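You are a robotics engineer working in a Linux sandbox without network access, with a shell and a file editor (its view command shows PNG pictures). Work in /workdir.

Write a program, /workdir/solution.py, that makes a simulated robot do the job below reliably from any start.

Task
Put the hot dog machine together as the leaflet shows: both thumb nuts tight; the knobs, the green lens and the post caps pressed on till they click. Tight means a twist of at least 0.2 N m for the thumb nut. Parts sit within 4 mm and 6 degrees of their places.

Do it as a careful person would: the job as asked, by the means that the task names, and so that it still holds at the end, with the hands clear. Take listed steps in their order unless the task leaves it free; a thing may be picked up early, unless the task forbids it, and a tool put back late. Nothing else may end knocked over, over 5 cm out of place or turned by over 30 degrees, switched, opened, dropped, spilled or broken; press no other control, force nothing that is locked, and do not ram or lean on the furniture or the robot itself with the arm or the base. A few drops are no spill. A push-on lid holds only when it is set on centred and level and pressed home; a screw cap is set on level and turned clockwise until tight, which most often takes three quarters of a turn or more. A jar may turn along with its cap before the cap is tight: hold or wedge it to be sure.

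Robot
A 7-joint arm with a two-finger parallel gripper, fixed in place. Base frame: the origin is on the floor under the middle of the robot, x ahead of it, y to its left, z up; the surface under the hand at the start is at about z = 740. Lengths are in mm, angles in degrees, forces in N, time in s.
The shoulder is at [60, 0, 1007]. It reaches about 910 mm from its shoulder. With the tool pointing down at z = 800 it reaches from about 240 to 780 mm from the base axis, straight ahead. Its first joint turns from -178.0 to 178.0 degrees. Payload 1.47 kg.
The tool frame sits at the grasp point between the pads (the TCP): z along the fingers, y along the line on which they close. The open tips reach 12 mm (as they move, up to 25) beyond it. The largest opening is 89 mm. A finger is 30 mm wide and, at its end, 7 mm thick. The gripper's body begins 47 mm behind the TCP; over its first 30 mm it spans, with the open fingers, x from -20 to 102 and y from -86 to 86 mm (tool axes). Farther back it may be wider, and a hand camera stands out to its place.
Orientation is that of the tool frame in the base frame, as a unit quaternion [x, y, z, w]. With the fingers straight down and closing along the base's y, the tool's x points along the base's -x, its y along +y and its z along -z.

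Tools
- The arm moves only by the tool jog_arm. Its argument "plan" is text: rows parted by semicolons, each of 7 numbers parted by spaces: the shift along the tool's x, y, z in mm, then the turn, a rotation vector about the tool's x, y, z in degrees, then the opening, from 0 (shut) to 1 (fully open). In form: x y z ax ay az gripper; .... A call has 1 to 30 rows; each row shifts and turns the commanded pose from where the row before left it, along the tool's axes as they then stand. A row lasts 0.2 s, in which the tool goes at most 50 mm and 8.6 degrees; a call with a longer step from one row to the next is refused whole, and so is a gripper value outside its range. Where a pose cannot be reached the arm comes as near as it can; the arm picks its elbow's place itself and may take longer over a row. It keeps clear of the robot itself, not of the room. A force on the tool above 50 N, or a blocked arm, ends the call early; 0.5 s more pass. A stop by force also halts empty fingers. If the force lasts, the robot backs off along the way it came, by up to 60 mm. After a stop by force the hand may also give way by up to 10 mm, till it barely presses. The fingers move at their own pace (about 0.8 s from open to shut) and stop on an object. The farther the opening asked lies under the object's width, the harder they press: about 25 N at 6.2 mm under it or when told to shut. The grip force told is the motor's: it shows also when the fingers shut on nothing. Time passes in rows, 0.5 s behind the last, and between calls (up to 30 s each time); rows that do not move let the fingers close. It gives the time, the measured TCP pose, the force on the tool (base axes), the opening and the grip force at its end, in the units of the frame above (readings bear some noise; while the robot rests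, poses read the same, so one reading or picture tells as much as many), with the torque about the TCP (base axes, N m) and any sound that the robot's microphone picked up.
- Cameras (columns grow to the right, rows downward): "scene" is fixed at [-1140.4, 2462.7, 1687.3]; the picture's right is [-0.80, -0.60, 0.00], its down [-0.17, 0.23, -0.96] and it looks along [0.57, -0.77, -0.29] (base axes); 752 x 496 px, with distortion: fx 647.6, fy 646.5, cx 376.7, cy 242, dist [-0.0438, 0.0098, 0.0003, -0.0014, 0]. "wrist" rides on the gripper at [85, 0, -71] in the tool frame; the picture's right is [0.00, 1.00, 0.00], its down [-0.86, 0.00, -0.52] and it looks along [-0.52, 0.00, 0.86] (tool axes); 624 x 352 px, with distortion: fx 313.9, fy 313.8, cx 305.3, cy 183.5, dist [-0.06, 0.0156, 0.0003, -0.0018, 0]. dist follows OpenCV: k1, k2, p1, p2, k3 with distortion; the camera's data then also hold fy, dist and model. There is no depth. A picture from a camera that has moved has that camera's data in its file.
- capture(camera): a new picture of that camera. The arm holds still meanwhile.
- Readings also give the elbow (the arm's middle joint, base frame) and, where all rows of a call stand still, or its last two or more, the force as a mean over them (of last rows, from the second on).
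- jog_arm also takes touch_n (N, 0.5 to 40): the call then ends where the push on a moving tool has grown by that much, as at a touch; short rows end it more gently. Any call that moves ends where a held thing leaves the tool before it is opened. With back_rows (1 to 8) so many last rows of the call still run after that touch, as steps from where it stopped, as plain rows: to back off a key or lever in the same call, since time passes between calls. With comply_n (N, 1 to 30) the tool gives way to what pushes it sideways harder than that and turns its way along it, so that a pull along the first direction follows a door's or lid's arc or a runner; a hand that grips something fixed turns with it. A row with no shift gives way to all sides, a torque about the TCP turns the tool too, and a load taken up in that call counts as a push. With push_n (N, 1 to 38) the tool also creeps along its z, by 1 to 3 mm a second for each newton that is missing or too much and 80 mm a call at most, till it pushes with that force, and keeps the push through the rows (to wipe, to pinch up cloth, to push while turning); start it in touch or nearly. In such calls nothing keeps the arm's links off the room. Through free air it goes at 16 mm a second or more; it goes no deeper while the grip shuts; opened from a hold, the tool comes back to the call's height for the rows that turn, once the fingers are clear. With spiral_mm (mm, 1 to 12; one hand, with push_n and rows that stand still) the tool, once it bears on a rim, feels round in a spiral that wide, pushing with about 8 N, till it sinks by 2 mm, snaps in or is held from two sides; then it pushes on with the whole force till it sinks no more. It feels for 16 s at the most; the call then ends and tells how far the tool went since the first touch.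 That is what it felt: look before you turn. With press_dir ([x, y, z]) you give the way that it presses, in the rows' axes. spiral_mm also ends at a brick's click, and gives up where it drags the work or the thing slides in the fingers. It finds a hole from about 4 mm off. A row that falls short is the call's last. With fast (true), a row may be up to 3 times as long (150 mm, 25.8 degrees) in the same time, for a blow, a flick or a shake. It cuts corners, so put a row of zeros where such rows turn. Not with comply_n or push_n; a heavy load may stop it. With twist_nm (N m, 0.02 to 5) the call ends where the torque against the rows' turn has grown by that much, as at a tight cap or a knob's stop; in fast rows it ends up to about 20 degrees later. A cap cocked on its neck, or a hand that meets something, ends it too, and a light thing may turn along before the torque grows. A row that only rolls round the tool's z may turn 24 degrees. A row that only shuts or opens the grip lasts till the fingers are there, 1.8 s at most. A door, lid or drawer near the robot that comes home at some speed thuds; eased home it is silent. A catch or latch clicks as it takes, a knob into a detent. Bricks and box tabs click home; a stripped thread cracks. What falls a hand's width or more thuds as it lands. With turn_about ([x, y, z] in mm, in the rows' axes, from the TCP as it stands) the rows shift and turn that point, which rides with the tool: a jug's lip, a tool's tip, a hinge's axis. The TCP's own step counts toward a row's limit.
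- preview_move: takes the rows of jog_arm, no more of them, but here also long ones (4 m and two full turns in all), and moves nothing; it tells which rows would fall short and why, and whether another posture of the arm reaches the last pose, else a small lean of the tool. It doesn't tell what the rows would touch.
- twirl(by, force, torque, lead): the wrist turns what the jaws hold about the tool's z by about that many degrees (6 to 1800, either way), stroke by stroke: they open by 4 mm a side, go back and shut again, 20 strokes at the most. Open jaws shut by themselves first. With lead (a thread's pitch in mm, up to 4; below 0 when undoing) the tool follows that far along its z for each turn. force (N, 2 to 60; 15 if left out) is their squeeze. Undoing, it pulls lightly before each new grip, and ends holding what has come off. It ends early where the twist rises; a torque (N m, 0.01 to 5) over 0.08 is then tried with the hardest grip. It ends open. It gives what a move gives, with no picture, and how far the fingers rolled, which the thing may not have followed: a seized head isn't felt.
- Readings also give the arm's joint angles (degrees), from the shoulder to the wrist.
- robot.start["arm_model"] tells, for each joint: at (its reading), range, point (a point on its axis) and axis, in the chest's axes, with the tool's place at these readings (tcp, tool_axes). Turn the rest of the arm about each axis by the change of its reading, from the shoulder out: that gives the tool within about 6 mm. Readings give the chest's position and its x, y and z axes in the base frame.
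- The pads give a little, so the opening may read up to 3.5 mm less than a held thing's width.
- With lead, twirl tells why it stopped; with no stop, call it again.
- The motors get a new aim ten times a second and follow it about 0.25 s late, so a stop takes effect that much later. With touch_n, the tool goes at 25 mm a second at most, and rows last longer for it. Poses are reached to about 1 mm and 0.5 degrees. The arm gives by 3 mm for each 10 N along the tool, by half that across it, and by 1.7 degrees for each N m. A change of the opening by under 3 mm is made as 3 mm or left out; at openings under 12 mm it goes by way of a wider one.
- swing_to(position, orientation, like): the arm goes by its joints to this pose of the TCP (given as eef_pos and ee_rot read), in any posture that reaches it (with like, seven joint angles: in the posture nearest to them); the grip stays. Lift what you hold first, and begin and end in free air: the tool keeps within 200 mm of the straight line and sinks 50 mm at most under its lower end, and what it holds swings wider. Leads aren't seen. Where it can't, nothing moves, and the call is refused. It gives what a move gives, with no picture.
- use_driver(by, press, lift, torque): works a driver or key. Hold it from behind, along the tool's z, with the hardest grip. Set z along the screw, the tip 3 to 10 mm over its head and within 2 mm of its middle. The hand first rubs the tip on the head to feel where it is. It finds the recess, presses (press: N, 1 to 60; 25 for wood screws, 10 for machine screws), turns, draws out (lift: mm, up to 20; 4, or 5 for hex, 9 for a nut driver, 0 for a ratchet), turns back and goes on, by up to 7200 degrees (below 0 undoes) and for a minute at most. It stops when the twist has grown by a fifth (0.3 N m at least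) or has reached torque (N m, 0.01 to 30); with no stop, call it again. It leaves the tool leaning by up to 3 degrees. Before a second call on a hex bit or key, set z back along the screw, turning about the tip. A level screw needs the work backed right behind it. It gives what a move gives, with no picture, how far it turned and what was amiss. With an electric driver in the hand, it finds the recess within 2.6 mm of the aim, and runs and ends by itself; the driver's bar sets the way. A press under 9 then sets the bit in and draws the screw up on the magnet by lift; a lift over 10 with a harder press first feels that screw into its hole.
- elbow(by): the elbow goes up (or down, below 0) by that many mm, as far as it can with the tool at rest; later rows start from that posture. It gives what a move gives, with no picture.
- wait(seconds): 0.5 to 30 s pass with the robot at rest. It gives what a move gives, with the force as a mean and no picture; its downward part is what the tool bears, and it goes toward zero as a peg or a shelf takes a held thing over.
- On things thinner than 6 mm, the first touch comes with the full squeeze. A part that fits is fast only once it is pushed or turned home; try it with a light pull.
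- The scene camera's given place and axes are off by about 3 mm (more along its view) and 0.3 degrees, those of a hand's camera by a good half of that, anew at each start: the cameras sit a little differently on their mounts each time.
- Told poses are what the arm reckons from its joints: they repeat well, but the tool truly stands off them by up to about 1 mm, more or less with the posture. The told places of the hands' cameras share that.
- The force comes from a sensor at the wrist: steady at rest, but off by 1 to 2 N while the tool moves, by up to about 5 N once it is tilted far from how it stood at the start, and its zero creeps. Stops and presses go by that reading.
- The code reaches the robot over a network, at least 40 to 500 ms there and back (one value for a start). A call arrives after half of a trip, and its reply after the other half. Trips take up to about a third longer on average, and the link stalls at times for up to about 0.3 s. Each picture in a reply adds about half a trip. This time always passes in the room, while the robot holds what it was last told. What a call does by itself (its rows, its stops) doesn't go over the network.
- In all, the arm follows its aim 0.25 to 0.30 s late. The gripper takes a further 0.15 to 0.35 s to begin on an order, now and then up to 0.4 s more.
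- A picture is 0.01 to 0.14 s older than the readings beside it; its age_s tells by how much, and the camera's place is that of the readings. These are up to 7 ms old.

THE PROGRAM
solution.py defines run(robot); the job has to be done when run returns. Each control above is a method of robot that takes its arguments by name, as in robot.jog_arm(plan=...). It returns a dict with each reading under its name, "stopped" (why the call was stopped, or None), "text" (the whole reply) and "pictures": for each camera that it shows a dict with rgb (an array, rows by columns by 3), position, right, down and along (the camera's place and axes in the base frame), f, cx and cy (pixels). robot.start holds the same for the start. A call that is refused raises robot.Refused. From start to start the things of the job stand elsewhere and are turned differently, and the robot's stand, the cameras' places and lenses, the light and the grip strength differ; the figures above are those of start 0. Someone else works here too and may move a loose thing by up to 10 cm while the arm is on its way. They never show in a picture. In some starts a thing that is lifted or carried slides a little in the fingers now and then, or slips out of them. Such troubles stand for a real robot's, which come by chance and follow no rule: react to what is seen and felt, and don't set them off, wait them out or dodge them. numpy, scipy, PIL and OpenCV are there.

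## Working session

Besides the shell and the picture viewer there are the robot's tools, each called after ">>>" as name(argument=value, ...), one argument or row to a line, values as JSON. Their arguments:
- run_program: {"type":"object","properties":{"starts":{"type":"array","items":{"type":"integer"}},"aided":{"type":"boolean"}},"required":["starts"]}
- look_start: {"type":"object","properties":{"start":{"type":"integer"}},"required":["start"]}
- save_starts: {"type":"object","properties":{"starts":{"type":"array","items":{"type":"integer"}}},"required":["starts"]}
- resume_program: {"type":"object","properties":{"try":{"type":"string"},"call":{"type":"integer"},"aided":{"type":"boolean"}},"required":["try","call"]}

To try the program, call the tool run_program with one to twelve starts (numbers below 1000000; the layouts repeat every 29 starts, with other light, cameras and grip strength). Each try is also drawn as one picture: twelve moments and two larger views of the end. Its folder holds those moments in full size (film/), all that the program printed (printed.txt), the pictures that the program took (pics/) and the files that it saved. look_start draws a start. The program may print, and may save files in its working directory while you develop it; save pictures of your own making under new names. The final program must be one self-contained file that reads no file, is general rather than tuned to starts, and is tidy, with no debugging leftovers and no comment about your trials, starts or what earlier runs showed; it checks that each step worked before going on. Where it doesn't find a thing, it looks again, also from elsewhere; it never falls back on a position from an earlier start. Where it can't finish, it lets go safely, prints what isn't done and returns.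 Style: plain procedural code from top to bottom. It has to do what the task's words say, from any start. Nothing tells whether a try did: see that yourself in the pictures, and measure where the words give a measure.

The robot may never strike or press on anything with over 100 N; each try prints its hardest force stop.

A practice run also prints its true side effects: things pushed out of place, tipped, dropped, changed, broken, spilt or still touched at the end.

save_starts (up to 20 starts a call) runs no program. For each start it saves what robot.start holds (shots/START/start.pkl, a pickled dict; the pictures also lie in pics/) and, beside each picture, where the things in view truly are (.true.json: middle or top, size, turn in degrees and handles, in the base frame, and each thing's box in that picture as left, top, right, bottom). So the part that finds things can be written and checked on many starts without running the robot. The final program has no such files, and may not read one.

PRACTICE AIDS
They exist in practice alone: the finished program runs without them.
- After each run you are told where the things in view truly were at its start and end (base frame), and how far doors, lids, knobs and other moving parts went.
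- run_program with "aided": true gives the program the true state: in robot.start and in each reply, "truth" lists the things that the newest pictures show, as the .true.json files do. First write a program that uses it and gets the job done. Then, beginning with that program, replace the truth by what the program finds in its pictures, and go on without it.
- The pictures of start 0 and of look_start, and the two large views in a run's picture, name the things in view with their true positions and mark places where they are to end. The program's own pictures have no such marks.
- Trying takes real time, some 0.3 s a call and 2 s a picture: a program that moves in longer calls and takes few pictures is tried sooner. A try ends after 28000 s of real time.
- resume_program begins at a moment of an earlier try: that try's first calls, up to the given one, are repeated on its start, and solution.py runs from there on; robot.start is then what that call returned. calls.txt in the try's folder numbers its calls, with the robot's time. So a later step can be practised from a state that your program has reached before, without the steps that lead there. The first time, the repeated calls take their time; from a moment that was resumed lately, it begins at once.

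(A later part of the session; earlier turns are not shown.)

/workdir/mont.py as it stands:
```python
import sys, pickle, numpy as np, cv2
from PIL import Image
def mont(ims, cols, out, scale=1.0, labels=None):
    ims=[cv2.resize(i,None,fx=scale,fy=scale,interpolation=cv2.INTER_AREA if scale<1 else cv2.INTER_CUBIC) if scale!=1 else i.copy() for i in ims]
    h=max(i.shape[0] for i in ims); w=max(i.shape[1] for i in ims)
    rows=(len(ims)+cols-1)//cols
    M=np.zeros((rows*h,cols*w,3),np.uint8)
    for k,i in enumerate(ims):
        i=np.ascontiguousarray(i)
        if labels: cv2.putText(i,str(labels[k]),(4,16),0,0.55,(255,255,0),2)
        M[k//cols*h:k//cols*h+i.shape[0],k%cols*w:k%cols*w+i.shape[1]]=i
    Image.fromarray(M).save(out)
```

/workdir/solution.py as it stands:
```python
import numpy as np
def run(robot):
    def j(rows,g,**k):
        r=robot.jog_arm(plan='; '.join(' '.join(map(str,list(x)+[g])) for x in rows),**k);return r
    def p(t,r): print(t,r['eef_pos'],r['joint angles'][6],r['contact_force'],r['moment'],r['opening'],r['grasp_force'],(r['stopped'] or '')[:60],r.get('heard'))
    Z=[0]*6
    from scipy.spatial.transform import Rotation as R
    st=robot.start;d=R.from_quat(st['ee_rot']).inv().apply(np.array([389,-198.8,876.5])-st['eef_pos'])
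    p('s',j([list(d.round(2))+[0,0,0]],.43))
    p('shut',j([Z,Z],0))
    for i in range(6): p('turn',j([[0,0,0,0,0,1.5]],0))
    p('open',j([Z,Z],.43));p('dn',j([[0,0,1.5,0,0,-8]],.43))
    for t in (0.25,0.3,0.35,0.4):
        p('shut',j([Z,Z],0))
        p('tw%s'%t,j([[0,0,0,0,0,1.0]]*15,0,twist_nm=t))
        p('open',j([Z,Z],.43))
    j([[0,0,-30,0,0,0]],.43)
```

```bash
cd /workdir && cat src/c_fit.py src/d_find.py
```

```text
# ---------------------------------------------------------------- pictures

def take_view():
    return make_view(now.robot.capture(camera='wrist')['pictures']['wrist'], now.reply['eef_pos'], now.reply['opening'])


def make_view(picture, position, opening):
    """The camera's axes are told more finely than the tool's, but its place is better reckoned from the tool's."""
    tool = shift(*position)
    tool[:3, :3] = Rotation.from_matrix(np.array([picture['right'], picture['down'], picture['along']]).T @ CAMERA[:3, :3].T).as_matrix()
    image = cv2.GaussianBlur(np.asarray(picture['rgb'], np.float32), (0, 0), 0.6)
    return SimpleNamespace(image=image, camera=tool @ CAMERA, tool=tool, opening=opening, focal=np.array([picture['f'], picture['fy']]),
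                           centre=np.array([picture['cx'], picture['cy']]), bend=picture['dist'])


def eye_of(view):
    return (view.camera @ now.mount)[:3, 3]


def project(view, points, mount=None):
    """Where points show in the picture; those behind the camera or far aside land outside it."""
    local = moved(np.linalg.inv(view.camera @ (now.mount if mount is None else mount)), points)
    depth = np.maximum(local[..., 2], 1e-3)
    x, y = np.clip(local[..., 0] / depth, -1.6, 1.6), np.clip(local[..., 1] / depth, -1.2, 1.2)
    k1, k2, p1, p2 = view.bend[:4]
    r2 = x * x + y * y
    scale = 1 + k1 * r2 + k2 * r2 * r2
    bent = np.stack([x * scale + 2 * p1 * x * y + p2 * (r2 + 2 * x * x), y * scale + 2 * p2 * x * y + p1 * (r2 + 2 * y * y)], -1)
    return bent * view.focal + view.centre


def sample(image, pixels, smooth=cv2.INTER_LINEAR):
    return cv2.remap(image, pixels.astype(np.float32), None, smooth, borderMode=cv2.BORDER_REPLICATE)


def in_sight(view, points, thing=None):
    """Which points are in the picture and hidden neither by the fingers nor by another thing."""
    pixels, eye = project(view, points), eye_of(view)
    seen = (pixels > 3).all(1) & (pixels < np.array(view.image.shape[1::-1]) - 4).all(1)
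    screens = [(hand_shape(view.opening)[4:], view.tool, 0.0 if thing is now.held and thing else 1.5)]
    screens += [(SHAPES[other.kind], view.tool @ now.grasp if other is now.held else other.pose, -0.15)
                for other in now.things if other is not thing and other.kind not in ('stand', 'pane', 'rack')]
    for shape, pose, swell in screens:
        back = np.linalg.inv(pose)
        seen[seen] = ~hidden(shape, moved(back, points[seen]), moved(back, eye), swell)
    return seen


def match_edges(view, points, along, window):
    """The nearest clear edge in the picture across each point: its pixel, its normal and how clear it is."""
    pixels = project(view, points)
    tangent = project(view, points + 0.5 * along) - pixels
    normal = tangent[:, ::-1] * [-1, 1] / (np.linalg.norm(tangent, axis=1, keepdims=True) + 1e-9)
    offsets = np.arange(-window - 1, window + 1.01, 0.25)
    profile = sample(view.image, pixels[:, None] + offsets[:, None] * normal[:, None], cv2.INTER_CUBIC)
    slope, offsets = profile[:, 4:] - profile[:, :-4], offsets[2:-2]
    total, count = slope.copy(), np.ones(len(points))
    for k in (-2, -1, 1, 2):
        same = (np.linalg.norm(np.roll(points, k, 0) - points, axis=1) < 3.3 * abs(k)) & ((np.roll(along, k, 0) * along).sum(1) > 0.8)
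        total += np.roll(slope, k, 0) * same[:, None, None]
        count += same
    strength = np.linalg.norm(total, axis=2) / count[:, None]
    left, middle, right = strength[:, :-2], strength[:, 1:-1], strength[:, 2:]
    peaks = np.where((middle >= left) & (middle > right), middle, 0)
    best = np.arange(len(points)), (np.sqrt(peaks) * np.exp(-(offsets[1:-1] / window) ** 2)).argmax(1)
    fine = np.clip(0.5 * (left - right)[best] / ((left - 2 * middle + right)[best] - 1e-9), -0.5, 0.5)
    return pixels + normal * (offsets[1:-1][best[1]] + 0.25 * fine)[:, None], normal, np.clip(peaks[best] / 20, 0, 1)


def fit(views, thing, spread, windows=(7, 5, 3, 2, 1.5), start=None, pivot=None, near=None, mount_spread=np.zeros(6)):
    """The pose at which the thing's edges lie on those in the pictures, and the share of them that do.

    spread tells how far it may be shifted and turned in its own axes or those of the pivot, and mount_spread
    the same for the camera on its mount. With near, only the edges round that point count.
    """
    start = thing.pose if start is None else start
    pivot = start if pivot is None else pivot
    spread, riding = np.r_[spread, mount_spread], np.linalg.inv(pivot) @ start
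    free, change, mount = np.flatnonzero(spread), np.zeros(12), now.mount
    for window in windows:
        pose, pairs = pivot @ step_pose(change[:6]) @ riding, []
        for view in views:
            points, along = edge_points(SHAPES[thing.kind], moved(np.linalg.inv(pose), eye_of(view)))
            seen = in_sight(view, moved(pose, points), thing)
            if seen.sum() > 5:
                pixels, normal, weight = match_edges(view, moved(pose, points[seen]), along[seen] @ pose[:3, :3].T, window)
                focus = np.ones(seen.sum()) if near is None else np.exp(-(np.linalg.norm(moved(pose, points[seen]) - near, axis=1) / 130) ** 2)
                pairs.append((view, points[seen], pixels, normal, weight, focus))
        if not pairs:
            return start, 0.0

        def misses(values):
            tried, tried_mount = pivot @ step_pose(values[:6]) @ riding, mount @ step_pose(values[6:])
            return np.concatenate([((project(view, moved(tried, points), tried_mount) - pixels) * normal).sum(1)
                                   for view, points, pixels, normal, _, _ in pairs])

        weight, focus = (np.concatenate([pair[i] for pair in pairs]) for i in (4, 5))
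        for _ in range(3):
            miss = misses(change)
            slopes = np.array([(misses(change + 1e-3 * np.eye(12)[i]) - miss) / 1e-3 for i in free])
            trust = weight * focus / (1 + (4 * miss / window) ** 2)
            change[free] -= np.linalg.solve(slopes * trust @ slopes.T + np.diag(spread[free] ** -2.0),
                                            slopes @ (trust * miss) + change[free] / spread[free] ** 2)
        now.mount = mount @ step_pose(change[6:])
    on_edge = (np.abs(misses(change)) < 0.8) & (weight > 0.25)
    return pivot @ step_pose(change[:6]) @ riding, (on_edge * focus).sum() / max(focus.sum(), 15)


# ---------------------------------------------------------------- finding things

def patch(x0, x1, y0, y1):
    return np.stack(np.meshgrid(np.arange(x0, x1 + 0.1, 2), np.arange(y0, y1 + 0.1, 2)), -1).reshape(-1, 2)


def fourfold(points):
    return np.vstack([points * signs for signs in product((-1, 1), repeat=2)])


def ring(inner, outer):
    points = patch(-outer, outer, -outer, outer)
    return points[np.abs(np.hypot(*points.T) - (inner + outer) / 2) <= (outer - inner) / 2]


def bar(colour, height, length, width):
    """The look of a long thing: its colour on it, also at its ends, and not beside it on either side."""
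    x, y = length / 2, width / 2
    return [(colour, height, fourfold(patch(0, x - 3, 0, y - 3))), (colour, height, fourfold(patch(x - 40, x - 3, 0, y - 3))),
            ('not ' + colour, height, patch(-x, x, y + 6, y + 10)), ('not ' + colour, height, patch(-x, x, -y - 10, -y - 6))]


# How each kind looks from above: the turns to try, and colours that are there (or not) at a height and at points of it.
LOOKS = {
    'machine': (360, [('red', 85, fourfold(patch(146, 162, 0, 86))), ('red', 54, patch(-120, 120, -154, -110)),
                      ('not red', 54, fourfold(patch(0, 90, 0, 50))), ('not red', 54, patch(-160, 160, -190, -176))]),
    'leaflet': (360, [('steel', 8, patch(-200, 200, 6, 14)), ('table', 0, patch(-200, 200, -20, -8)),
                      ('red', 24, patch(120, 190, 8, 14)), ('table', 0, patch(222, 236, 0, 30))]),
    'holder': (180, bar('wood', 8, 410, 36) + [('not wood', 8, fourfold(patch(212, 240, 0, 14)))]),
    'rack': (180, [('wood', 16, patch(-76, -68, -118, 118)), ('wood', 16, patch(68, 76, -118, 118)),
                   ('not wood', 16, fourfold(patch(88, 100, 0, 118)))]),
    'tray': (180, bar('dark', 12, 242, 162) + [('steel', 26, patch(-30, 30, -2, 2))]),
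    'cover': (180, bar('dark', 20, 190, 42)[:2] + [('not dark', 20, fourfold(patch(0, 94, 26, 30))), ('not dark', 20, fourfold(patch(102, 108, 0, 14)))]),
    'roller': (180, bar('steel', 12, 215, 24) + [('not steel', 12, fourfold(patch(114, 140, 10, 14)))]),
    'strip': (180, bar('white', 28, 176, 12) + [('not white', 28, fourfold(patch(96, 116, 0, 4)))]),
    'knob': (1, [('dark', 16, ring(12, 16)), ('steel', 20, ring(0, 6)), ('not dark', 8, ring(26, 30))]),
    'nut': (1, [('brass', 12, ring(6, 10)), ('not brass', 8, ring(20, 24))]),
    'cap': (1, [('red', 12, ring(0, 10)), ('not red', 8, ring(20, 24)), ('not red', 8, ring(26, 40))]),
    'lens': (1, [('green', 12, ring(0, 6)), ('not green', 8, ring(16, 20))]),
}
# How a part may rest in the outline that was found for it.
RESTS = {'cover': [shift(y=-7), turn(z=180) @ shift(y=-7)], 'roller': [shift(x, 0, 12) for x in (0, -7, 7)]}
STANDING_SPREAD = {'post': [3, 3, 0, 1, 1, 0], 'pane': [3, 3, 0, 3, 0, 1]}
MOUNT_SPREAD = [2, 2, 3, 0.2, 0.2, 0.2]


def colours_of(view):
    """For each colour, how much each pixel has it, judged against the table's own colour."""
    red, green, blue = np.log((view.image + 4) / (now.table_colour + 4)).transpose(2, 0, 1).astype(np.float32)
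    light, warm, cool = (red + green + blue) / 3, red - green, blue - green

    def ramp(values, none, full):
        return np.clip((values - none) / (full - none), 0, 1)

    grey = ramp(cool, 0.04, 0.1) * ramp(warm, 0.2, 0.1)
    return {'red': ramp(warm, 0.2, 0.4) * ramp(cool, -0.3, -0.15), 'green': ramp(warm, -0.2, -0.4), 'brass': ramp(cool, -0.4, -0.6) * ramp(warm, 0.5, 0.35),
            'wood': ramp(warm, 0.07, 0.14) * ramp(warm, 0.45, 0.3) * ramp(cool, -0.04, -0.12),
            'dark': ramp(light + 0.3 * (1 - grey), -0.15, -0.45) * ramp(warm, 0.3, 0.15),
            'steel': grey * ramp(light, -0.75, -0.45), 'white': grey * ramp(light, 0.2, 0.45),
            'table': ramp(np.hypot(warm, cool), 0.13, 0.08)}


def free_of_fingers(view):
    mask = np.ones(view.image.shape[:2], np.float32)
    for solid in hand_shape(view.opening)[4:]:
        pixels = project(view, moved(view.tool, skin_points([solid], 10)))
        cv2.fillConvexPoly(mask, cv2.convexHull(pixels.astype(np.int32)), 0)
    return cv2.erode(mask, np.ones((7, 7)))


def chart(views, middle, half, cell):
    """A square of the table round the middle, on which the pictures' colours are laid out at any height."""
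    steps = np.arange(-half, half + 1, cell)
    grid = np.stack(np.meshgrid(middle[0] + steps, middle[1] + steps, [TABLE]), -1)[:, :, 0]
    return SimpleNamespace(views=views, grid=grid, cell=cell, pixels={}, layers={},
                           colours=[colours_of(view) for view in views], masks=[free_of_fingers(view) for view in views])


def layer(area, colour, height):
    """How much each cell has a colour in the mean of the pictures; for its lack, one picture is proof enough."""
    if height not in area.pixels:
        area.pixels[height] = [project(view, area.grid + [0, 0, height]).astype(np.float32) for view in area.views]
    if (colour, height) not in area.layers:
        shown = [colours[colour] if colour in colours else 1 - colours[colour[4:]] for colours in area.colours]
        values, seen = (np.array([cv2.remap(image, pixels, None, cv2.INTER_LINEAR) for image, pixels in zip(images, area.pixels[height])])
                        for images in (np.multiply(shown, area.masks), area.masks))
        area.layers[colour, height] = (np.maximum(values.max(0), 0.7 - seen.max(0)) if colour.startswith('not ')
                                       else values.sum(0) / np.maximum(seen.sum(0), 0.5))
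    return area.layers[colour, height]


def candidates(area, kind, count, raised=0):
    """The poses at which the colours best match the kind's look, each with its score."""
    turns, terms = LOOKS[kind]
    reach = max(np.abs(points).max() for _, _, points in terms)
    best, best_yaw = np.zeros((2,) + area.grid.shape[:2])
    possible = np.abs(np.linalg.norm(area.grid[..., :2] - SHOULDER[:2], axis=2) - 560) < 380
    if kind in GRIPS and raised < 30:
        possible &= cv2.blur(layer(area, 'table', 0), (200 // area.cell,) * 2) > 0.08
    for yaw in np.arange(0, turns, np.degrees(1.5 * area.cell / reach)):
        score = possible
        for colour, height, points in terms:
            cells = np.round(points @ turn(z=yaw)[:2, :2].T / area.cell).astype(int)
            low = np.minimum(cells.min(0), 0)
            kernel = np.zeros(np.maximum(cells.max(0), 0)[::-1] - low[::-1] + 1, np.float32)
            np.add.at(kernel, tuple((cells - low).T[::-1]), 1 / len(cells))
            score = score * cv2.filter2D(layer(area, colour, height + raised), -1, kernel, anchor=(-low).tolist(), borderType=cv2.BORDER_CONSTANT)
        best_yaw[score > best] = yaw
        best = np.maximum(best, score)
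    found = []
    while len(found) < count and best.max() > 0.03:
        at = np.unravel_index(best.argmax(), best.shape)
        pose = frame(*area.grid[at] + [0, 0, raised], best_yaw[at])
        if not overlaps(new_thing(kind, pose @ RESTS.get(kind, [np.eye(4)])[0])):
            found.append((best[at], pose))
        best[(np.abs(moved(np.linalg.inv(pose), area.grid)[..., :2]) < np.abs(terms[0][2]).max(0) + 14).all(2)] = 0
    return found


def new_thing(kind, pose):
    return SimpleNamespace(kind=kind, pose=pose, done=False)


def flat_spread(kind, far=4.0):
    """How far a thing that rests on something level may be off."""
    return [far, far, 0, 0, 0, 0 if kind in ROUND else far / 2]


def overlaps(thing):
    core = [(axis, np.minimum(low + 5, (low + high) / 2), np.maximum(high - 5, (low + high) / 2)) for axis, low, high in SHAPES[thing.kind]]
    return clearance(thing.pose, skin_points(core, 8), ('rack', 'holder')) < 0


def find(area, kind, wanted, heights=(0,)):
    """Adds up to so many new things of the kind to the known ones, by their colours and then by their edges."""
    options, found = [], []
    for height in heights:
        for (score, pose), rest in product(candidates(area, kind, wanted + 4, height), RESTS.get(kind, [np.eye(4)])):
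            thing = new_thing(kind, pose @ rest)
            if score > 0.06:
                spread = [4, 4, 5, 0, 3, 2] if kind == 'roller' else flat_spread(kind)
                thing.pose, quality = fit(area.views, thing, spread, (7, 5, 3, 2, 1.5))
                options.append((score * quality ** 3, quality, thing))
    for merit, quality, thing in sorted(options, key=lambda option: -option[0]):
        if len(found) < wanted and quality > 0.3 and merit > 0.015 and not overlaps(thing):
            found.append(thing)
            now.things.append(thing)
    return found
```

```bash
cd /workdir && cat src/e_plan.py src/f_survey.py
```

```text
# ---------------------------------------------------------------- grips

# A grip: the part's width between the fingers, the spot of the finger tips in the part's frame, and the camera's side.
GRIPS = {
    'tray': [(12, (0, 0, 9), 0)],
    'strip': [(12, (x, 0, 13), 0) for x in (24, -24)],
    'roller': [(24, (0, 0, -6), 0)],
    'cover': [(42, (0, 7, 12), side) for side in (0, 180)],
    'nut': [(26, (0, 0, 4), 0)],
    'lens': [(16, (0, 0, 4), 0)],
    'knob': [(34, (0, 0, 4), 0)],
    'post': [(18, (0, 0, 122), side) for side in (0, 180)],
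    'pane': [(4, (0, 0, 84), 0)],
    'cap': [(26, (0, 0, 4), 0)],
}
# More grips, which only serve to bring a part nearer.
FAR_GRIPS = {
    'strip': [(12, (x, 0, 11), 0) for x in (56, -56)] + [(24.4, (x, 0, 18), 90) for x in (18, -18, 54, -54)],
    'cover': [(42, (x, 7, 8), side) for x in (55, -55) for side in (0, 180)],
}


def same_turns(kind):
    """The turns that leave a part as it was."""
    angles = range(0, 360, 15) if kind in ROUND else (0,) if kind in ('cover', 'post') else (0, 180)
    return [turn(z=angle) @ turn(x=roll) for angle in angles for roll in ((0, -10, 10, -20, 20) if kind == 'roller' else (0,))]


def hand_on(width, spot, side, pitch):
    """The tool's pose in the frame of a part that it grips."""
    lift = 9 * abs(np.sin(np.radians(pitch)))
    return shift(*spot) @ shift(z=lift) @ downward(side, pitch) @ shift(z=-tip_depth(width))


def lean_of(pose):
    return np.degrees(np.arccos(np.clip(-pose[2, 2], -1, 1)))


def best_pose(poses, part, width, gaps, load=np.zeros((0, 3))):
    """Of the poses, the handiest for the hand opened round the part: its cost, the pose and the opening."""
    poses, options = [pose for pose in poses if in_reach(pose, 4)], []
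    for gap in gaps if poses else ():
        points = np.vstack([hand_points(width + 2 * gap), load])
        for pose in poses:
            room = clearance(pose, points, [part])
            if room > 0.5:
                options.append((12 / (1 + room) + 10 / (gap + 0.5) + (wrist_roll(pose) / 130) ** 2 + lean_of(pose) / 4, pose, width + 2 * gap))
    return min(options, key=lambda option: option[0], default=None)


def plan_grip(part, targets, grips, pitches, whole=False):
    """The handiest grip that suits both the part where it lies and one of the targets; whole counts the part's own room there."""
    plans = []
    for pitch, (width, spot, side) in product(pitches, grips):
        if any(plan.cost < 26 + abs(pitch) / 2 for plan in plans):
            break
        hand = hand_on(width, spot, side, pitch)
        load = moved(np.linalg.inv(hand), skin_points(SHAPES[part.kind], 8)) if whole else np.zeros((0, 3))
        gaps = [gap for gap in (8, 5, 3.5, 2.2) if distance_to(SHAPES[part.kind], moved(hand, hand_points(width + 2 * gap))).min() > 0.5]
        pick = best_pose([part.pose @ same @ hand for same in same_turns(part.kind)], part, width, gaps)
        put = pick and best_pose([shift(z=4) @ target @ hand for target in targets], part, width, (0,), load)
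        if put:
            plans.append(SimpleNamespace(cost=pick[0] + put[0], part=part, width=width, opening=pick[2], hand=hand,
                                         pick=np.linalg.inv(part.pose) @ pick[1], place=shift(z=-4) @ put[1] @ np.linalg.inv(hand)))
    return min(plans, key=lambda plan: plan.cost, default=None)


def plan_fitting(part, place):
    pitches = (0,) if part.kind == 'nut' else (0, 8, -8, 15, -15, 22, -22)
    return plan_grip(part, [place @ same for same in same_turns(part.kind)], GRIPS[part.kind], pitches)


def plan_setting_down(part):
    """A plan that takes the part to the patch of table that the tray has left free."""
    rest = RESTS.get(part.kind, [np.eye(4)])[0]
    targets = [now.free_patch @ frame(x, 0, 0, angle) @ rest for x in (0, -50, 50) for angle in range(0, 360, 30)]
    return plan_grip(part, targets, GRIPS[part.kind] + FAR_GRIPS.get(part.kind, []), (0, 10, -10, 18, -18, 25, -25, 32, -32, 38, -38), whole=True)


def places():
    """Where the parts belong in the machine's frame, in the order of the leaflet."""
    return ([('tray', frame(z=50))]
            + [('strip', frame(s * 135.3, 0, 75, 90)) for s in (-1, 1)]
            + [('roller', frame(0, y, 95)) for y in range(-72, 73, 36)]
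            + [('cover', frame(s * 150.6, 0, 85, s * 90)) for s in (-1, 1)]
            + [('nut', frame(s * 150.6, 0, 108)) for s in (-1, 1)]
            + [('lens', frame(0, -138, 54))]
            + [('knob', frame(s * 60, -138, 57)) for s in (-1, 1)]
            + [('post', frame(s * 148, -113, 55, 90 + s * 90)) for s in (-1, 1)]
            + [('pane', frame(0, -113, 81))]
            + [('cap', frame(s * 148, -113, 194)) for s in (-1, 1)])


# ---------------------------------------------------------------- looking round

def camera_pose(spot, side, pitch):
    return shift(*spot) @ downward(side, pitch) @ shift(*-CAMERA[:3, 3])


def look_from(pose):
    go_to(pose)
    return take_view()


def look_round(angles, radius, pitch):
    """Pictures from high above, on an arc round the shoulder."""
    travel(drawn_in(shift(z=max(1130 - now.aim[2, 3], 0)) @ now.aim))
    set_grip(FULL_OPENING)
    views = []
    for angle in angles:
        pose = camera_pose(moved(frame(*SHOULDER[:2], 1230, angle), np.array([radius, 0, 0])), angle, pitch)
        if not swing(pose):
            travel(pose)
        views.append(take_view())
    return views


def look_over_table():
    return look_round(now.ahead + np.array([42, 0, -42]), 470, 16) + look_round(now.ahead + np.arange(-65, 66, 26), 620, 28)


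def table_chart(views):
    return chart(views, moved(frame(*SHOULDER, now.ahead), np.array([400, 0, 0])), 900, 4)


def look_over_machine():
    """Pictures of the machine from several sides and heights."""
    machine, views = now.machine.pose, []
    for side, pitch, out in ((90, 14, 50), (0, 8, 100), (-90, 14, 50)):
        spot = moved(frame(*machine[:2, 3], 1100, now.ahead + side), np.array([out, 0, 0]))
        views.append(look_from(drawn_in(camera_pose(spot, now.ahead + side, pitch))))
    along = yaw_of(machine)
    for x, y, side, pitch in ((-150, -60, along + 180, 0), (-150, -20, now.ahead, 14), (150, -20, now.ahead, 14), (190, -60, along, 14)):
        pose = camera_pose(moved(machine, np.array([x, y, 250.0])), side, pitch)
        if in_reach(pose, 4) and clearance(pose, hand_points(FULL_OPENING)) > 10:
            views.append(look_from(pose))
    return views


def find_machine():
    views = []
    for angles in ((-30, 30), (75, -75), (-120, 120)):
        views += look_round(angles, 450, 16)
        now.table_colour = np.median([view.image[:100] for view in views], (0, 1, 2))
        for score, pose in candidates(chart(views, SHOULDER, 750, 6), 'machine', 1):
            if score > 0.2:
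                now.machine = new_thing('machine', pose)
                now.things.append(now.machine)
                now.machine.pose, _ = fit(views, now.machine, flat_spread('machine', 8), (9, 7, 5, 3, 2))
                now.ahead = bearing(pose[:3, 3]) + (yaw_of(now.machine.pose) - bearing(pose[:3, 3])) % 180 - 90
                return
    raise Mishap('the machine was not found')


def find_guard(area):
    """The posts and the pane stand in their holder."""
    for holder in find(area, 'holder', 1):
        for kind, pose in (('post', frame(-187, 0, 8)), ('post', frame(187, 0, 8, 180)), ('pane', frame(z=8))):
            thing = new_thing(kind, holder.pose @ pose)
            thing.pose, quality = fit(area.views, thing, STANDING_SPREAD[kind])
            if quality > 0.15:
                now.things.append(thing)


def find_parts(area, kind):
    missing = sum(other == kind for other, _ in places()) - sum(thing.kind == kind for thing in now.things)
    for part in find(area, kind, missing, (0, 12) if kind == 'roller' else (0,)) if missing > 0 and kind in LOOKS else ():
        if kind == 'roller' and abs(part.pose[2, 0]) < 0.025:
            part.pose = frame(*part.pose[:2, 3], TABLE + (24 if part.pose[2, 3] > TABLE + 18 else 12), yaw_of(part.pose))
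            part.pose, _ = fit(area.views, part, flat_spread(kind))


def survey():
    """Finds the machine, the camera's true place on its mount, and all that stands on the table."""
    find_machine()
    views = look_over_table()
    now.machine.pose, _ = fit(views, now.machine, flat_spread('machine'), mount_spread=MOUNT_SPREAD)
    spots = moved(frame(*now.machine.pose[:3, 3], now.ahead), np.array(list(product(range(-60, 380, 20), range(-500, 500, 20), [0]))))
    shown = [(view, spots[in_sight(view, spots)]) for view in views]
    now.table_colour = np.median(np.vstack([sample(view.image, project(view, seen)[None])[0] for view, seen in shown if len(seen)]), 0)
    area = table_chart(views)
    for kind, least in (('leaflet', 0.25), ('rack', 0.03)):
        now.things += [new_thing(kind, pose) for score, pose in candidates(area, kind, 1) if score > least]
    find_guard(area)
    for kind in GRIPS:
        find_parts(area, kind)
    now.machine.pose, quality = fit(views + look_over_machine(), now.machine, flat_spread('machine'), (5, 4, 3, 2, 1.5, 1.5),
                                    mount_spread=MOUNT_SPREAD)
    if quality < 0.5:
        raise Mishap('the machine was not seen clearly')


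def look_for(kind, spot):
    """Looks for a missing part: first round the spot where it was last known, then all over the table."""
    if spot is not None:
        set_grip(FULL_OPENING)
        side = bearing(spot)
        views = [look_from(drawn_in(camera_pose(moved(frame(*spot[:2], 1160, side), np.array([20, y, 0])), side, 24))) for y in (-90, 90)]
        find_parts(chart(views, spot, 360, 3), kind)
    if not loose(kind):
        find_parts(table_chart(look_over_table()), kind)


def loose(kind):
    return [thing for thing in now.things if thing.kind == kind and not thing.done]
```

```bash
cd /workdir && cat src/g_steps.py zlog.py build.sh dev.py
```

```text
# ---------------------------------------------------------------- handling a part

# For each kind: from how high above its grip it is looked at, how high above its seat it first meets the
# machine, and how high it stands once it has found its way in.
HOVER = {'roller': 150, 'tray': 120, 'strip': 80, 'cover': 90, 'pane': 110}
ENTRY = {'tray': 26, 'strip': 10, 'roller': 12, 'cover': 36, 'nut': 13, 'lens': 9, 'knob': 12, 'post': 22, 'pane': 124, 'cap': 11}
ENTERED = {'cover': 2.5, 'nut': 6, 'knob': 4.2, 'lens': 3, 'cap': 4}
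CLICKING = ('lens', 'knob', 'cap')


def look_above(pose, kind):
    """A picture with the open hand above a grip pose."""
    opening = FULL_OPENING if kind in HOVER else max(now.reply['opening'], 40)
    hover, points = drawn_in(shift(z=HOVER.get(kind, 60)) @ pose), hand_points(opening)
    while clearance(hover, points) < 8:
        hover = drawn_in(shift(z=10) @ hover)
    go_to(hover)
    set_grip(opening)
    return take_view()


def refit(view, part, far):
    """Sets a loose part's pose by a new picture; raises if it is no longer there."""
    spread = STANDING_SPREAD.get(part.kind, flat_spread(part.kind, 3))
    pose, quality = fit([view], part, spread, (7, 5, 3, 2, 1.5))
    if quality < 0.25 or apart(pose, part.pose) > far:
        raise Mishap('the %s is not where it was' % part.kind)
    return pose


def pick_up(plan):
    part = now.target = plan.part
    part.pose = refit(look_above(part.pose @ plan.pick, part.kind), part, 12)
    goal = part.pose @ plan.pick
    if part.kind in STANDING_SPREAD:
        tip = shift(z=tip_depth(plan.width))
        upright = frame(yaw=yaw_of(part.pose)) @ plan.pick
        goal = shift(*(goal @ tip)[:3, 3] - (upright @ tip)[:3, 3]) @ upright
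    set_grip(plan.opening)
    move([shift(z=34) @ goal])
    if feel_down(34, 6, 5):
        raise Mishap('the fingers met something beside the %s' % part.kind)
    refit(take_view(), part, 5)
    set_grip(0)
    if abs(now.reply['opening'] - plan.width) > 3.6:
        set_grip(plan.opening)
        raise Mishap('the fingers missed the %s' % part.kind)
    now.grasp = step_pose(step_between(tool_pose(), goal) * [1, 0, 1, 0, 1, 0]) @ np.linalg.inv(plan.hand)
    now.held, now.width, now.gripped_view = part, plan.width, take_view()
    move([shift(z=35) @ now.aim], 15)


def holding(pose):
    """The tool's pose that puts the held part at a pose."""
    return pose @ np.linalg.inv(now.grasp)


def height_above(place):
    return (tool_pose() @ now.grasp)[2, 3] - place[2, 3]


def check_hold():
    if abs(now.reply['opening'] - now.width) > 3.6:
        raise Mishap('the %s slipped out of the fingers' % now.held.kind)


def follow_slide():
    """Sees whether the held part has slid in the fingers since it was gripped, and allows for that."""
    check_hold()
    poses = []
    for view in (now.gripped_view, take_view()):
        pose, _ = fit([view], now.held, [2, 1, 2, 0, 2, 0], (7, 5, 3, 2, 1.5), start=view.tool @ now.grasp)
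        poses.append(np.linalg.inv(view.tool) @ pose)
    slide = step_between(*poses)
    if now.held.kind not in ('roller', 'pane') and np.abs(slide).max() > 1.2:
        now.grasp = now.grasp @ step_pose(slide * [1, 0, 1, 0, 1, 0])


def let_go(pose):
    """Opens the fingers as far as there is room, leaving the part at a pose, and draws them off."""
    part = now.held
    gaps = [gap for gap in (4, 3) if clearance(now.aim, hand_points(now.width + 2 * gap)) > 1]
    set_grip(now.width + 2 * max(gaps, default=1.8))
    part.pose, now.held = pose, None
    move([shift(z=36) @ now.aim], 12)


def set_down(pose):
    travel(holding(shift(z=14) @ pose))
    check_hold()
    feel_down(20, 3, 3)
    let_go(pose)


def lower_into(place, kind):
    """Lowers the held part by touch, and feels round for the way in if it stops short."""
    move([holding(shift(z=ENTRY[kind] + 4) @ place)])
    feel_down(ENTRY[kind] + 10, 5, 2)
    check_hold()
    if height_above(place) > ENTERED.get(kind, 0) + 2:
        push_down(10, spiral_mm=3)
        check_hold()
    if height_above(place) > ENTERED.get(kind, 0) + 3.5:
        raise Mishap('the %s did not go in' % kind)


def press_home(part):
    """Presses on the part's top with the shut fingers till it clicks."""
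    top = moved(part.pose, np.array([0, 0, SHAPES[part.kind][-1][2][2]]))
    axes = shift(*-now.aim[:3, 3]) @ now.aim
    lowest = np.array([np.clip(-200 * axes[2, 0], -8, 8), 0, tip_depth(0)])
    press = shift(*top) @ axes @ shift(*-lowest)
    set_grip(0)
    for force in (30, 38):
        move([shift(z=ENTERED[part.kind] + 6) @ press])
        feel_down(ENTERED[part.kind] + 10, 5, 2)
        push_down(force)
        move([shift(z=30) @ press], 15)
        if now.clicked:
            return
    raise Mishap('the %s did not click' % part.kind)


def screw_tight(place):
    """Spins the held nut down its stud till the twist has risen."""
    start, turned = tool_pose(), 0
    for _ in range(7):
        now.reply = now.robot.twirl(by=720, force=20, torque=0.35, lead=1.0)
        now.aim, now.grip = tool_pose(), now.reply['opening']
        turned += float(str(now.reply['fingers rolled']).split()[0])
        if 'torque' in (now.reply['stopped'] or ''):
            return
        move([shift(*start[:3, 3] - [0, 0, min(turned / 360, ENTERED['nut'])]) @ downward(yaw_of(now.aim))])
    raise Mishap('the nut did not get tight')


def post_top(post, tool):
    """Where the top of a post in the machine is, as seen with the hand turned like the tool pose."""
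    top = moved(post.pose, np.array([0, 0, 150]))
    view = look_above(shift(*top - tool[:3, 3]) @ tool, 'post')
    post.pose, _ = fit([view], post, [0.3, 0.3, 0, 2, 2, 0], (7, 5, 3, 2, 1.5), near=top)
    return moved(post.pose, np.array([0, 0, 150]))


def guard_posts():
    return [thing for thing in now.things if thing.kind == 'post' and thing.done]


def lower_pane(place, tops):
    """Lets the pane into the posts' grooves, one corner after the other, each found by short trials."""
    tops = sorted(tops, key=lambda top: -top @ place[:3, 0])
    middle = frame(*np.mean(tops, 0), np.degrees(np.arctan2(*(tops[0] - tops[1])[1::-1])))

    def pane_at(x, sideways, heights):
        slopes = np.degrees([heights[1] - heights[0], sideways[0] - sideways[1]]) / 296
        return holding(middle @ shift(x, np.mean(sideways), np.mean(heights)) @ turn(0, *slopes))

    move([pane_at(0, (4.5, 4.5), (14, 14))])
    if not feel_down(24, 6, 2):
        raise Mishap('the pane did not meet the posts')
    now.grasp = now.grasp @ step_pose(step_between(tool_pose() @ now.grasp, middle) * [0, 0, 1, 0, 1, 0])
    sideways, heights = [0, 0], [4, 9]
    move([pane_at(0, (4.5, 4.5), heights)])
    for end, x in ((0, -3), (1, 3)):
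        heights[end] = 3
        for sideways[end] in (0, 0.8, -0.8, 1.6, -1.6, 2.4, -2.4, 0.4, -0.4, 1.2, -1.2, 3.2, -3.2):
            move([pane_at(x, sideways, heights)], 5)
            at_rest = np.array(now.reply['moment'])
            for heights[end] in (0, -1.5, -3, -4.5, -6):
                move([pane_at(x, sideways, heights)])
                if abs((now.reply['moment'] - at_rest) @ middle[:3, 1]) > 0.08:
                    heights[end] = 3
                    move([pane_at(x, sideways, heights)])
                    break
            else:
                break
        else:
            raise Mishap('the pane did not find the groove')
    move([pane_at(0, sideways, heights)], 3)
    feel_down(ENTRY['pane'], 6, 4)
    check_hold()
    if height_above(place) > 3:
        raise Mishap('the pane stuck in the grooves')


def is_seated(part, place):
    pose, quality = fit([look_above(now.aim @ shift(z=36), part.kind)], part, [1, 1, 4, 2, 2, 1], start=place)
    return quality


def fit_part(plan):
    kind, place = plan.part.kind, plan.place
    if kind == 'pane':
        tops = [post_top(post, place @ plan.hand) for post in guard_posts()]
    if kind == 'cap':
        post = min(guard_posts(), key=lambda post: apart(post.pose, place))
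        place = shift(*(post_top(post, place @ plan.hand) - place[:3, 3]) * [1, 1, 0]) @ place
    pick_up(plan)
    travel(holding(shift(z=ENTRY[kind] + 14) @ place))
    follow_slide()
    now.clicked = False
    if kind == 'pane':
        lower_pane(place, tops)
    else:
        lower_into(place, kind)
    if kind == 'nut':
        screw_tight(place)
    let_go(place)
    if kind in CLICKING and not now.clicked:
        press_home(plan.part)
    plan.part.done = True
    is_seated(plan.part, place)


def recover():
    """Leaves the hand empty and in free air; a part that is not in it is forgotten. Tells where to look for it."""
    part, spot = now.target, now.aim[:3, 3]
    if now.held and now.grip == 0:
        set_grip(0)
    if now.held and abs(now.reply['opening'] - now.width) < 3.6:
        move([shift(z=ENTRY[part.kind] + 14) @ now.aim], 10)
        part.pose = tool_pose() @ now.grasp
        set_down(now.picked_from)
        return None
    now.held = None
    now.things = [thing for thing in now.things if thing is not part]
    follow([shift(z=40) @ now.aim], 15)
    return spot


def do_step(kind, place):
    """Puts one part of the kind in its place, trying again after mishaps; tells whether that worked."""
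    spot = None
    for _ in range(7):
        if not loose(kind):
            look_for(kind, spot)
        plans = [plan for plan in (plan_fitting(part, now.machine.pose @ place) for part in loose(kind)) if plan]
        nearer = [] if plans or now.free_patch is None else [plan for plan in map(plan_setting_down, loose(kind)) if plan]
        if not plans + nearer:
            return False
        plan = min(plans + nearer, key=lambda plan: plan.cost)
        now.picked_from = plan.part.pose @ plan.pick @ np.linalg.inv(plan.hand)
        try:
            if plans:
                fit_part(plan)
                if kind == 'tray':
                    now.free_patch = now.picked_from
                return True
            pick_up(plan)
            set_down(plan.place)
        except Mishap as mishap:
            print('Trying again:', mishap)
            spot = recover()
    return False


def run(robot):
    now.robot, now.reply, now.grip, now.clicked = robot, robot.start, FULL_OPENING, False
    now.aim, now.mount, now.held, now.target, now.free_patch = tool_pose(), np.eye(4), None, None, None
    now.things = [new_thing('stand', frame(*SHOULDER[:2], TABLE))]
    survey()
    for kind, place in places():
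        if not do_step(kind, place):
            print('Not done:', kind)
            break
    travel(drawn_in(shift(z=1100 - now.aim[2, 3]) @ now.aim))


# ===== dev instrumentation =====
import pickle,sys,time,traceback
np.set_printoptions(precision=1,suppress=True,linewidth=220)
LOG=[];LINES=[];NCALL=[0]
def note(*a): LINES.append('%3d %4.0f '%(NCALL[0],now.reply['time_s'])+' '.join(str(x) for x in a))
def _who(n=2): return sys._getframe(n).f_code.co_name
class _Rob:
    def __init__(s,r): s.r=r;s.start=r.start;s.Refused=r.Refused
    def __getattr__(s,k):
        f=getattr(s.r,k)
        def g(**kw):
            try: r=f(**kw)
            except s.Refused as e:
                note('   REFUSED',k,str(e)[:80],np.array(now.reply['joint angles']),now.aim[:3,3].round());raise
            NCALL[0]+=1
            if k!='capture':
                ex={a:b for a,b in r.items() if a in('heard','fingers rolled','strokes','the tool went since the first touch')}
                if r['stopped'] or ex or 'out of reach' in r['text'] or 'push_n' in kw: note('   .',k,{a:b for a,b in kw.items() if a in('touch_n','push_n','spiral_mm','by')},(r['stopped'] or '')[:90],'REACH' if 'out of reach' in r['text'] else '',ex,'F',r['contact_force'],'M',r['moment'],'open',r['opening'])
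            return r
        return g
def take_view():
    r=now.robot.capture(camera='wrist');v=make_view(r['pictures']['wrist'],now.reply['eef_pos'],now.reply['opening'])
    tag='%s/%s %s'%(_who(),_who(3),now.target.kind if now.target else '')
    pic=dict(r['pictures']['wrist']);pic['rgb']=cv2.imencode('.jpg',np.asarray(pic['rgb'])[...,::-1],[1,97,cv2.IMWRITE_JPEG_SAMPLING_FACTOR,cv2.IMWRITE_JPEG_SAMPLING_FACTOR_444])[1]
    LOG.append(dict(tag=tag,call=NCALL[0],pic=pic,tool=v.tool,opening=v.opening,mount=now.mount,truth=r.get('truth'),colour=getattr(now,'table_colour',None),patch=now.free_patch,grip=now.grip,aim=now.aim,joints=now.reply['joint angles'],
        things=[(t.kind,v.tool@now.grasp if t is now.held else t.pose,t is now.held,t.done) for t in now.things]));v.n=len(LOG)-1
    return v
_fit=fit
def fit(views,thing,spread,*a,**k):
    p0=k.get('start',thing.pose);p,q=_fit(views,thing,spread,*a,**k)
    if _who()!='find': note('  fit',_who(),thing.kind,'v%d'%views[-1].n,step_between(p0,p),'q%.2f'%q)
    return p,q
_find=find
def find(area,kind,wanted,*a,**k):
    F=_find(area,kind,wanted,*a,**k);note(' find',kind,'%d/%d'%(len(F),wanted),[(t.pose[:3,3].round().astype(int).tolist(),round(yaw_of(t.pose))) for t in F])
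    if len(F)<wanted: print('find',kind,len(F),'of',wanted)
    return F
_pick=pick_up
def pick_up(plan):
    note('==',plan.part.kind,'at',plan.part.pose[:3,3].round(),'cost %.1f open %.0f'%(plan.cost,plan.opening),'roll %.0f %.0f'%(wrist_roll(plan.part.pose@plan.pick),wrist_roll(plan.place@plan.hand)),'lean %.0f %.0f'%(lean_of(plan.part.pose@plan.pick),lean_of(plan.place@plan.hand)),_who());now.dev_place=plan.place
    _pick(plan);note('  held',now.reply['opening'])
def _after(name):
    f=globals()[name]
    def g(*a,**k):
        r=f(*a,**k)
        if _who()=='press_home': note('  ',name,r,'tip z above top %.1f'%(tool_pose()[2,3]-24.5-now.dev_place[2,3]-SHAPES[now.target.kind][-1][2][2]))
        if now.held and _who()!='pick_up': note('  ',name,r,step_between(now.dev_place,tool_pose()@now.grasp))
        return r
    globals()[name]=g
for _n in('feel_down','push_down','screw_tight'): _after(_n)
_Mis=Mishap.__init__
def _mi(s,*a): _Mis(s,*a);note('!! MISHAP',*a,'tool',tool_pose()[:3,3].round(),'open',now.reply['opening'])
Mishap.__init__=_mi
_run=run
def run(robot):
    now.reply=robot.start;t0=time.process_time()
    try: _run(_Rob(robot))
    except Exception: print(traceback.format_exc()[-900:])
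    finally:
        print('done',sum(t.done for t in now.things),'calls',NCALL[0],'pics',len(LOG),'cpu %.0f'%(time.process_time()-t0))
        pickle.dump(LOG,open('log.pkl','wb'));open('notes.txt','w').write('\n'.join(LINES)+'\n')
#!/bin/bash
cd /workdir; if [ "$1" = final ]; then cat src/[a-y]_*.py > solution.py; else cat src/[a-y]_*.py zlog.py $1 > solution.py; fi; python3 -m py_compile solution.py && wc -l solution.py
"""offline helpers: loads the sources into this namespace"""
import glob,pickle,json,os,sys,time
for _f in sorted(glob.glob('/workdir/src/[a-y]_*.py')): exec(compile(open(_f).read(),_f,'exec'))
from mont import mont
np.set_printoptions(precision=2,suppress=True,linewidth=200)
def reset():
    now.mount=np.eye(4);now.things=[];now.held=None
def tpose(st):
    p=shift(*st['eef_pos']);p[:3,:3]=Rotation.from_quat(st['ee_rot']).as_matrix();return p
KIND={'hot dog machine':'machine','grease tray':'tray','steel roller':'roller','bearing strip':'strip','bearing cover':'cover','guard post':'post','guard pane':'pane','thumb nut':'nut','heat knob':'knob','lamp lens':'lens','post cap':'cap','guard rest':'holder'}
def from_truth(t):
    k=KIND.get(t['name'])
    if not k: return None
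    x,y,z=t['centre'];a=t['yaw']
    p={'machine':frame(x,y,740,a)@shift(y=32.5),'strip':frame(x,y,740,a+90),'roller':frame(x,y,z,a),'cover':frame(x,y,740,a+90)@shift(y=-7),'post':frame(x,y,748,a),'pane':frame(x,y,748,a)}.get(k,frame(x,y,740,a))
    return SimpleNamespace(kind=k,pose=p,done=False,raw=t)
def survey_logs():
    for f in sorted(glob.glob('/workdir/runs/009_start*/log.pkl')+glob.glob('/workdir/runs/010_start*/log.pkl')):
        L=pickle.load(open(f,'rb'))['log'];th=[]
        for l in L:
            for t in l['truth'] or []:
                o=from_truth(t)
                if o and not any(p.kind==o.kind and apart(p.pose,o.pose)<8 for p in th): th.append(o)
        vs=[]
        for l in L:
            v=make_view(l['pic'],l['state']['eef_pos'],l['state']['opening']);v.tag=l['tag'];v.q=l['state']['joint angles'];v.rgb=l['pic']['rgb'];vs.append(v)
        yield f.split('/')[-2],vs,th
def overlay(view,things,scale=2,crop=None):
    im=cv2.resize(np.clip(view.image,0,255).astype(np.uint8),None,fx=scale,fy=scale,interpolation=cv2.INTER_CUBIC)
    for t in things:
        P,A=edge_points(SHAPES[t.kind],moved(np.linalg.inv(t.pose),eye_of(view)));P=moved(t.pose,P);s=in_sight(view,P,t)
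        for a in project(view,P[s]): cv2.circle(im,tuple(np.round(((a+.5)*scale-.5)*16).astype(int)),9,(0,255,255),-1,cv2.LINE_AA,4)
    return im
reset()
def load_log(run):
    return pickle.load(open(glob.glob('/workdir/runs/%s*/log.pkl'%run)[0],'rb'))
def restore(l):
    pic=dict(l['pic']);pic['rgb']=cv2.imdecode(pic['rgb'],1)[...,::-1]
    now.mount=l['mount'];v=make_view(pic,l['tool'][:3,3],l['opening']);now.held=None;now.things=[];now.table_colour=l['colour'];v.tag=l['tag'];v.truth=l['truth']
    for k,p,h,d in l['things']:
        t=SimpleNamespace(kind=k,pose=p,done=d);now.things.append(t)
        if k=='machine': now.machine=t
        if h: now.held=t;now.grasp=np.linalg.inv(v.tool)@p
    return v
def show(run,idx,cols=2,scale=1.5,out='/workdir/tmp/a.png',raw=False):
    L=load_log(run);ims=[];lab=[]
    for i,l in enumerate(L):
        if (i in idx) or any(isinstance(k,str) and k in l['tag'] for k in idx):
            v=restore(l);ims.append(overlay(v,[] if raw else [t for t in now.things if t.kind!='stand'],scale));lab.append('%d %s'%(i,l['tag']))
    mont(ims,cols,out,1,lab)
def layout_truth(s):
    th=[]
    for f in glob.glob('/workdir/shots/%d/pics/*.true.json'%(s%29)):
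        d=json.load(open(f));d=d['things'] if isinstance(d,dict) and 'things' in d else d
        for t in d:
            o=from_truth(t)
            if o and not any(p.kind==o.kind and apart(p.pose,o.pose)<8 for p in th): th.append(o)
    return th
def full_truth(name,th):
    return th+[o for o in layout_truth(int(name.split('start')[1])) if not any(p.kind==o.kind and apart(p.pose,o.pose)<8 for p in th)]
```

```bash
cd /workdir; cat ed.py nt.sh sh.py res.py tr.py slides.py t31.py; ls runs
```

```text
def sub(f,a,b):
    f=f if f.endswith('.py') else __import__('glob').glob('/workdir/src/%s_*.py'%f)[0]
    s=open(f).read();assert s.count(a)==1,(f,s.count(a),a);open(f,'w').write(s.replace(a,b,1))
def redef(f,name,new):
    """replace a top-level def"""
    import re
    f=f if f.endswith('.py') else __import__('glob').glob('/workdir/src/%s_*.py'%f)[0]
    s=open(f).read();m=re.search(r'^def %s\(.*?(?=^\S|\Z)'%name,s,re.S|re.M);assert m,name
    open(f,'w').write(s[:m.start()]+(new.strip('\n')+'\n\n\n' if new.strip() else '')+s[m.end():])
#!/bin/bash
# nt.sh RUN [grep pattern]
sed -E 's/stopped in row/row/; s/the force on the tool changed by as much as was asked; the commanded p[a-z]*/TOUCH/; s/it sank and bears again, or is held from two sides; the commanded pose i/SANK/; s/the tool went since the first touch/went/; s/ jog_arm//; s/ \{\} / /; s/  +/ /g' /workdir/runs/$1*/notes.txt | grep -E "${2:-.}" | cut -c1-${3:-190}
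from dev import *
a=sys.argv[1:];raw='raw' in a;cols=2;sc=1.5
idx=[]
for x in a[1:]:
    if x=='raw':continue
    if x.startswith('c='): cols=int(x[2:])
    elif x.startswith('s='): sc=float(x[2:])
    elif x.isdigit(): idx.append(int(x))
    else: idx.append(x)
show(a[0],idx,cols,sc,raw=raw)
"""python3 res.py RUN CALL : builds solution.py that resumes with the state logged at that call"""
import sys,pickle,glob,os,numpy as np
run,call=sys.argv[1],int(sys.argv[2])
L=pickle.load(open(glob.glob('/workdir/runs/%s*/log.pkl'%run)[0],'rb'))
l=[x for x in L if x['call']==call][0]
T=lambda a:None if a is None else np.round(a,6).tolist()
patch=l.get('patch')
if patch is None:
    tr=[p for x in L for k,p,h,d in x['things'] if k=='tray' and not h and not d];patch=tr[-1] if tr else None
open('/workdir/tmp/res_extra.py','w').write('''
def survey():
    NCALL[0]=%d
    now.mount=np.array(%r);now.table_colour=np.array(%r);now.free_patch=np.array(%r);now.grip=%r
    now.things=[SimpleNamespace(**dict(vars(new_thing(k,np.array(p))),done=d)) for k,p,d in %r]
    now.machine=[t for t in now.things if t.kind=='machine'][0];p=now.machine.pose
    now.ahead=bearing(p[:3,3])+(yaw_of(p)-bearing(p[:3,3]))%%180-90
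_do=do_step
def do_step(kind,place):
    if any(t.kind==kind and t.done and apart(t.pose,now.machine.pose@place)<12 for t in now.things): return True
    return _do(kind,place)
'''%(call,T(l['mount']),T(l['colour']),T(patch),float(l.get('grip',l['opening'])),[(k,T(p),d) for k,p,h,d in l['things']]))
os.system('cd /workdir && ./build.sh "tmp/res_extra.py %s"'%' '.join(sys.argv[3:]))
from dev import *
L=load_log(sys.argv[1]);names=sys.argv[2].split(',');last={}
for i,l in enumerate(L):
    for t in l['truth'] or []:
        if any(n in t['name'] for n in names):
            key=(t['name'],tuple(t['centre']),t['yaw'],tuple(t.get('size',[])))
            if not any(k[0]==key[0] and np.abs(np.subtract(k[1],key[1])).max()<1.5 and abs(k[2]-key[2])<1.5 for k in last):
                last[key]=1;print(i,l['call'],l['tag'][:30],{k:v for k,v in t.items() if k not in('box',)})
from dev import *
NAME={v:k for k,v in KIND.items()}
CEN={'tray':(0,0,13),'strip':(0,0,14),'roller':(0,0,0),'cover':(0,7,11.5),'nut':(0,0,7),'lens':(0,0,7.5),'knob':(0,0,10),'post':(0,0,75),'pane':(0,0,56),'cap':(0,0,8)}
for run in sys.argv[1:]:
  for d in sorted(glob.glob('/workdir/runs/%s*/log.pkl'%run)):
    L=pickle.load(open(d,'rb'));out=[];n=0
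    for i,l in enumerate(L):
        if l['tag'].startswith('follow_slide'):
            k,p=[(k,p) for k,p,h,_ in l['things'] if h][0];c=moved(p,np.array(CEN[k],float))
            T=[t for t in l['truth'] or [] if t['name']==NAME[k] and np.linalg.norm(t['centre']-c)<40]
            if T:
                t=min(T,key=lambda t:np.linalg.norm(t['centre']-c));e=(t['centre']-c)@l['tool'][:3,:3];n+=1
                if np.abs(e).max()>2 or t['tilt']>1 and k!='roller' or k=='roller' and t['foot_top_z'][1]-t['foot_top_z'][0]>31: out.append('v%d %s %s tilt %d h%d'%(i,k,e.round(1),t['tilt'],t['foot_top_z'][1]-t['foot_top_z'][0]))
    print(d.split('/')[-2],n,'carries;',' | '.join(out))
from dev import *
M=pickle.load(open('tmp/mounts.pkl','rb'))
CEN={'tray':(0,0,13),'strip':(0,0,14),'roller':(0,0,0),'cover':(0,7,11.5),'nut':(0,0,7),'lens':(0,0,7.5),'knob':(0,0,10),'post':(0,0,75),'pane':(0,0,56),'cap':(0,0,8)}
np.set_printoptions(precision=1)
rows=[]
for run in('016_start0','016_start3','015_start4','016_start24'):
    L=load_log(run)
    for i,l in enumerate(L):
        if l['tag'].startswith('follow_slide'):
            a=restore(L[i-1]);Ta=now.things;ha=now.held;b=restore(l);now.mount=M[run][0];k=now.held.kind;g=now.grasp
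            if k=='pane' and i>64: continue
            def F(v,dz=0,w=(5,3,2,1.5)):
                piv=v.tool@shift(z=tip_depth(v.opening)-8);p,q=fit([v],now.held,[2,0,2,0,3,0],w,start=shift(z=-dz)@v.tool@g,pivot=piv)
                return step_between(piv,p@np.linalg.inv(v.tool@g)@piv)[[0,2,4]],q
            B=[F(b,dz) for dz in(0,4,8,12)];now.things,now.held=Ta,ha;A=F(a)
            j=int(np.argmax([q+.05*(n==0) for n,(_,q) in enumerate(B)]))
            rows.append((k,'%s %3d %-6s grip %s q%.2f | diff %s q%.2f j%d'%(run[-7:],i,k,A[0],A[1],B[j][0]-A[0],B[j][1],j)))
for k,r in sorted(rows,key=lambda r:r[0]): print(r)
002_start1
004_start0
005_start0
006_start18
007_start18
008_start18
009_start29
009_start30
009_start34
009_start45
010_start31
010_start34
010_start38
010_start40
010_start43
010_start48
010_start49
010_start51
010_start52
010_start53
010_start54
010_start57
011_start2
012_start1
012_start2
013_start1
014_start0
014_start1
014_start23
014_start24
014_start3
014_start4
015_start4
016_start0
016_start1
016_start23
016_start24
016_start3
016_start4
017_start1
018_start1
019_start1
```

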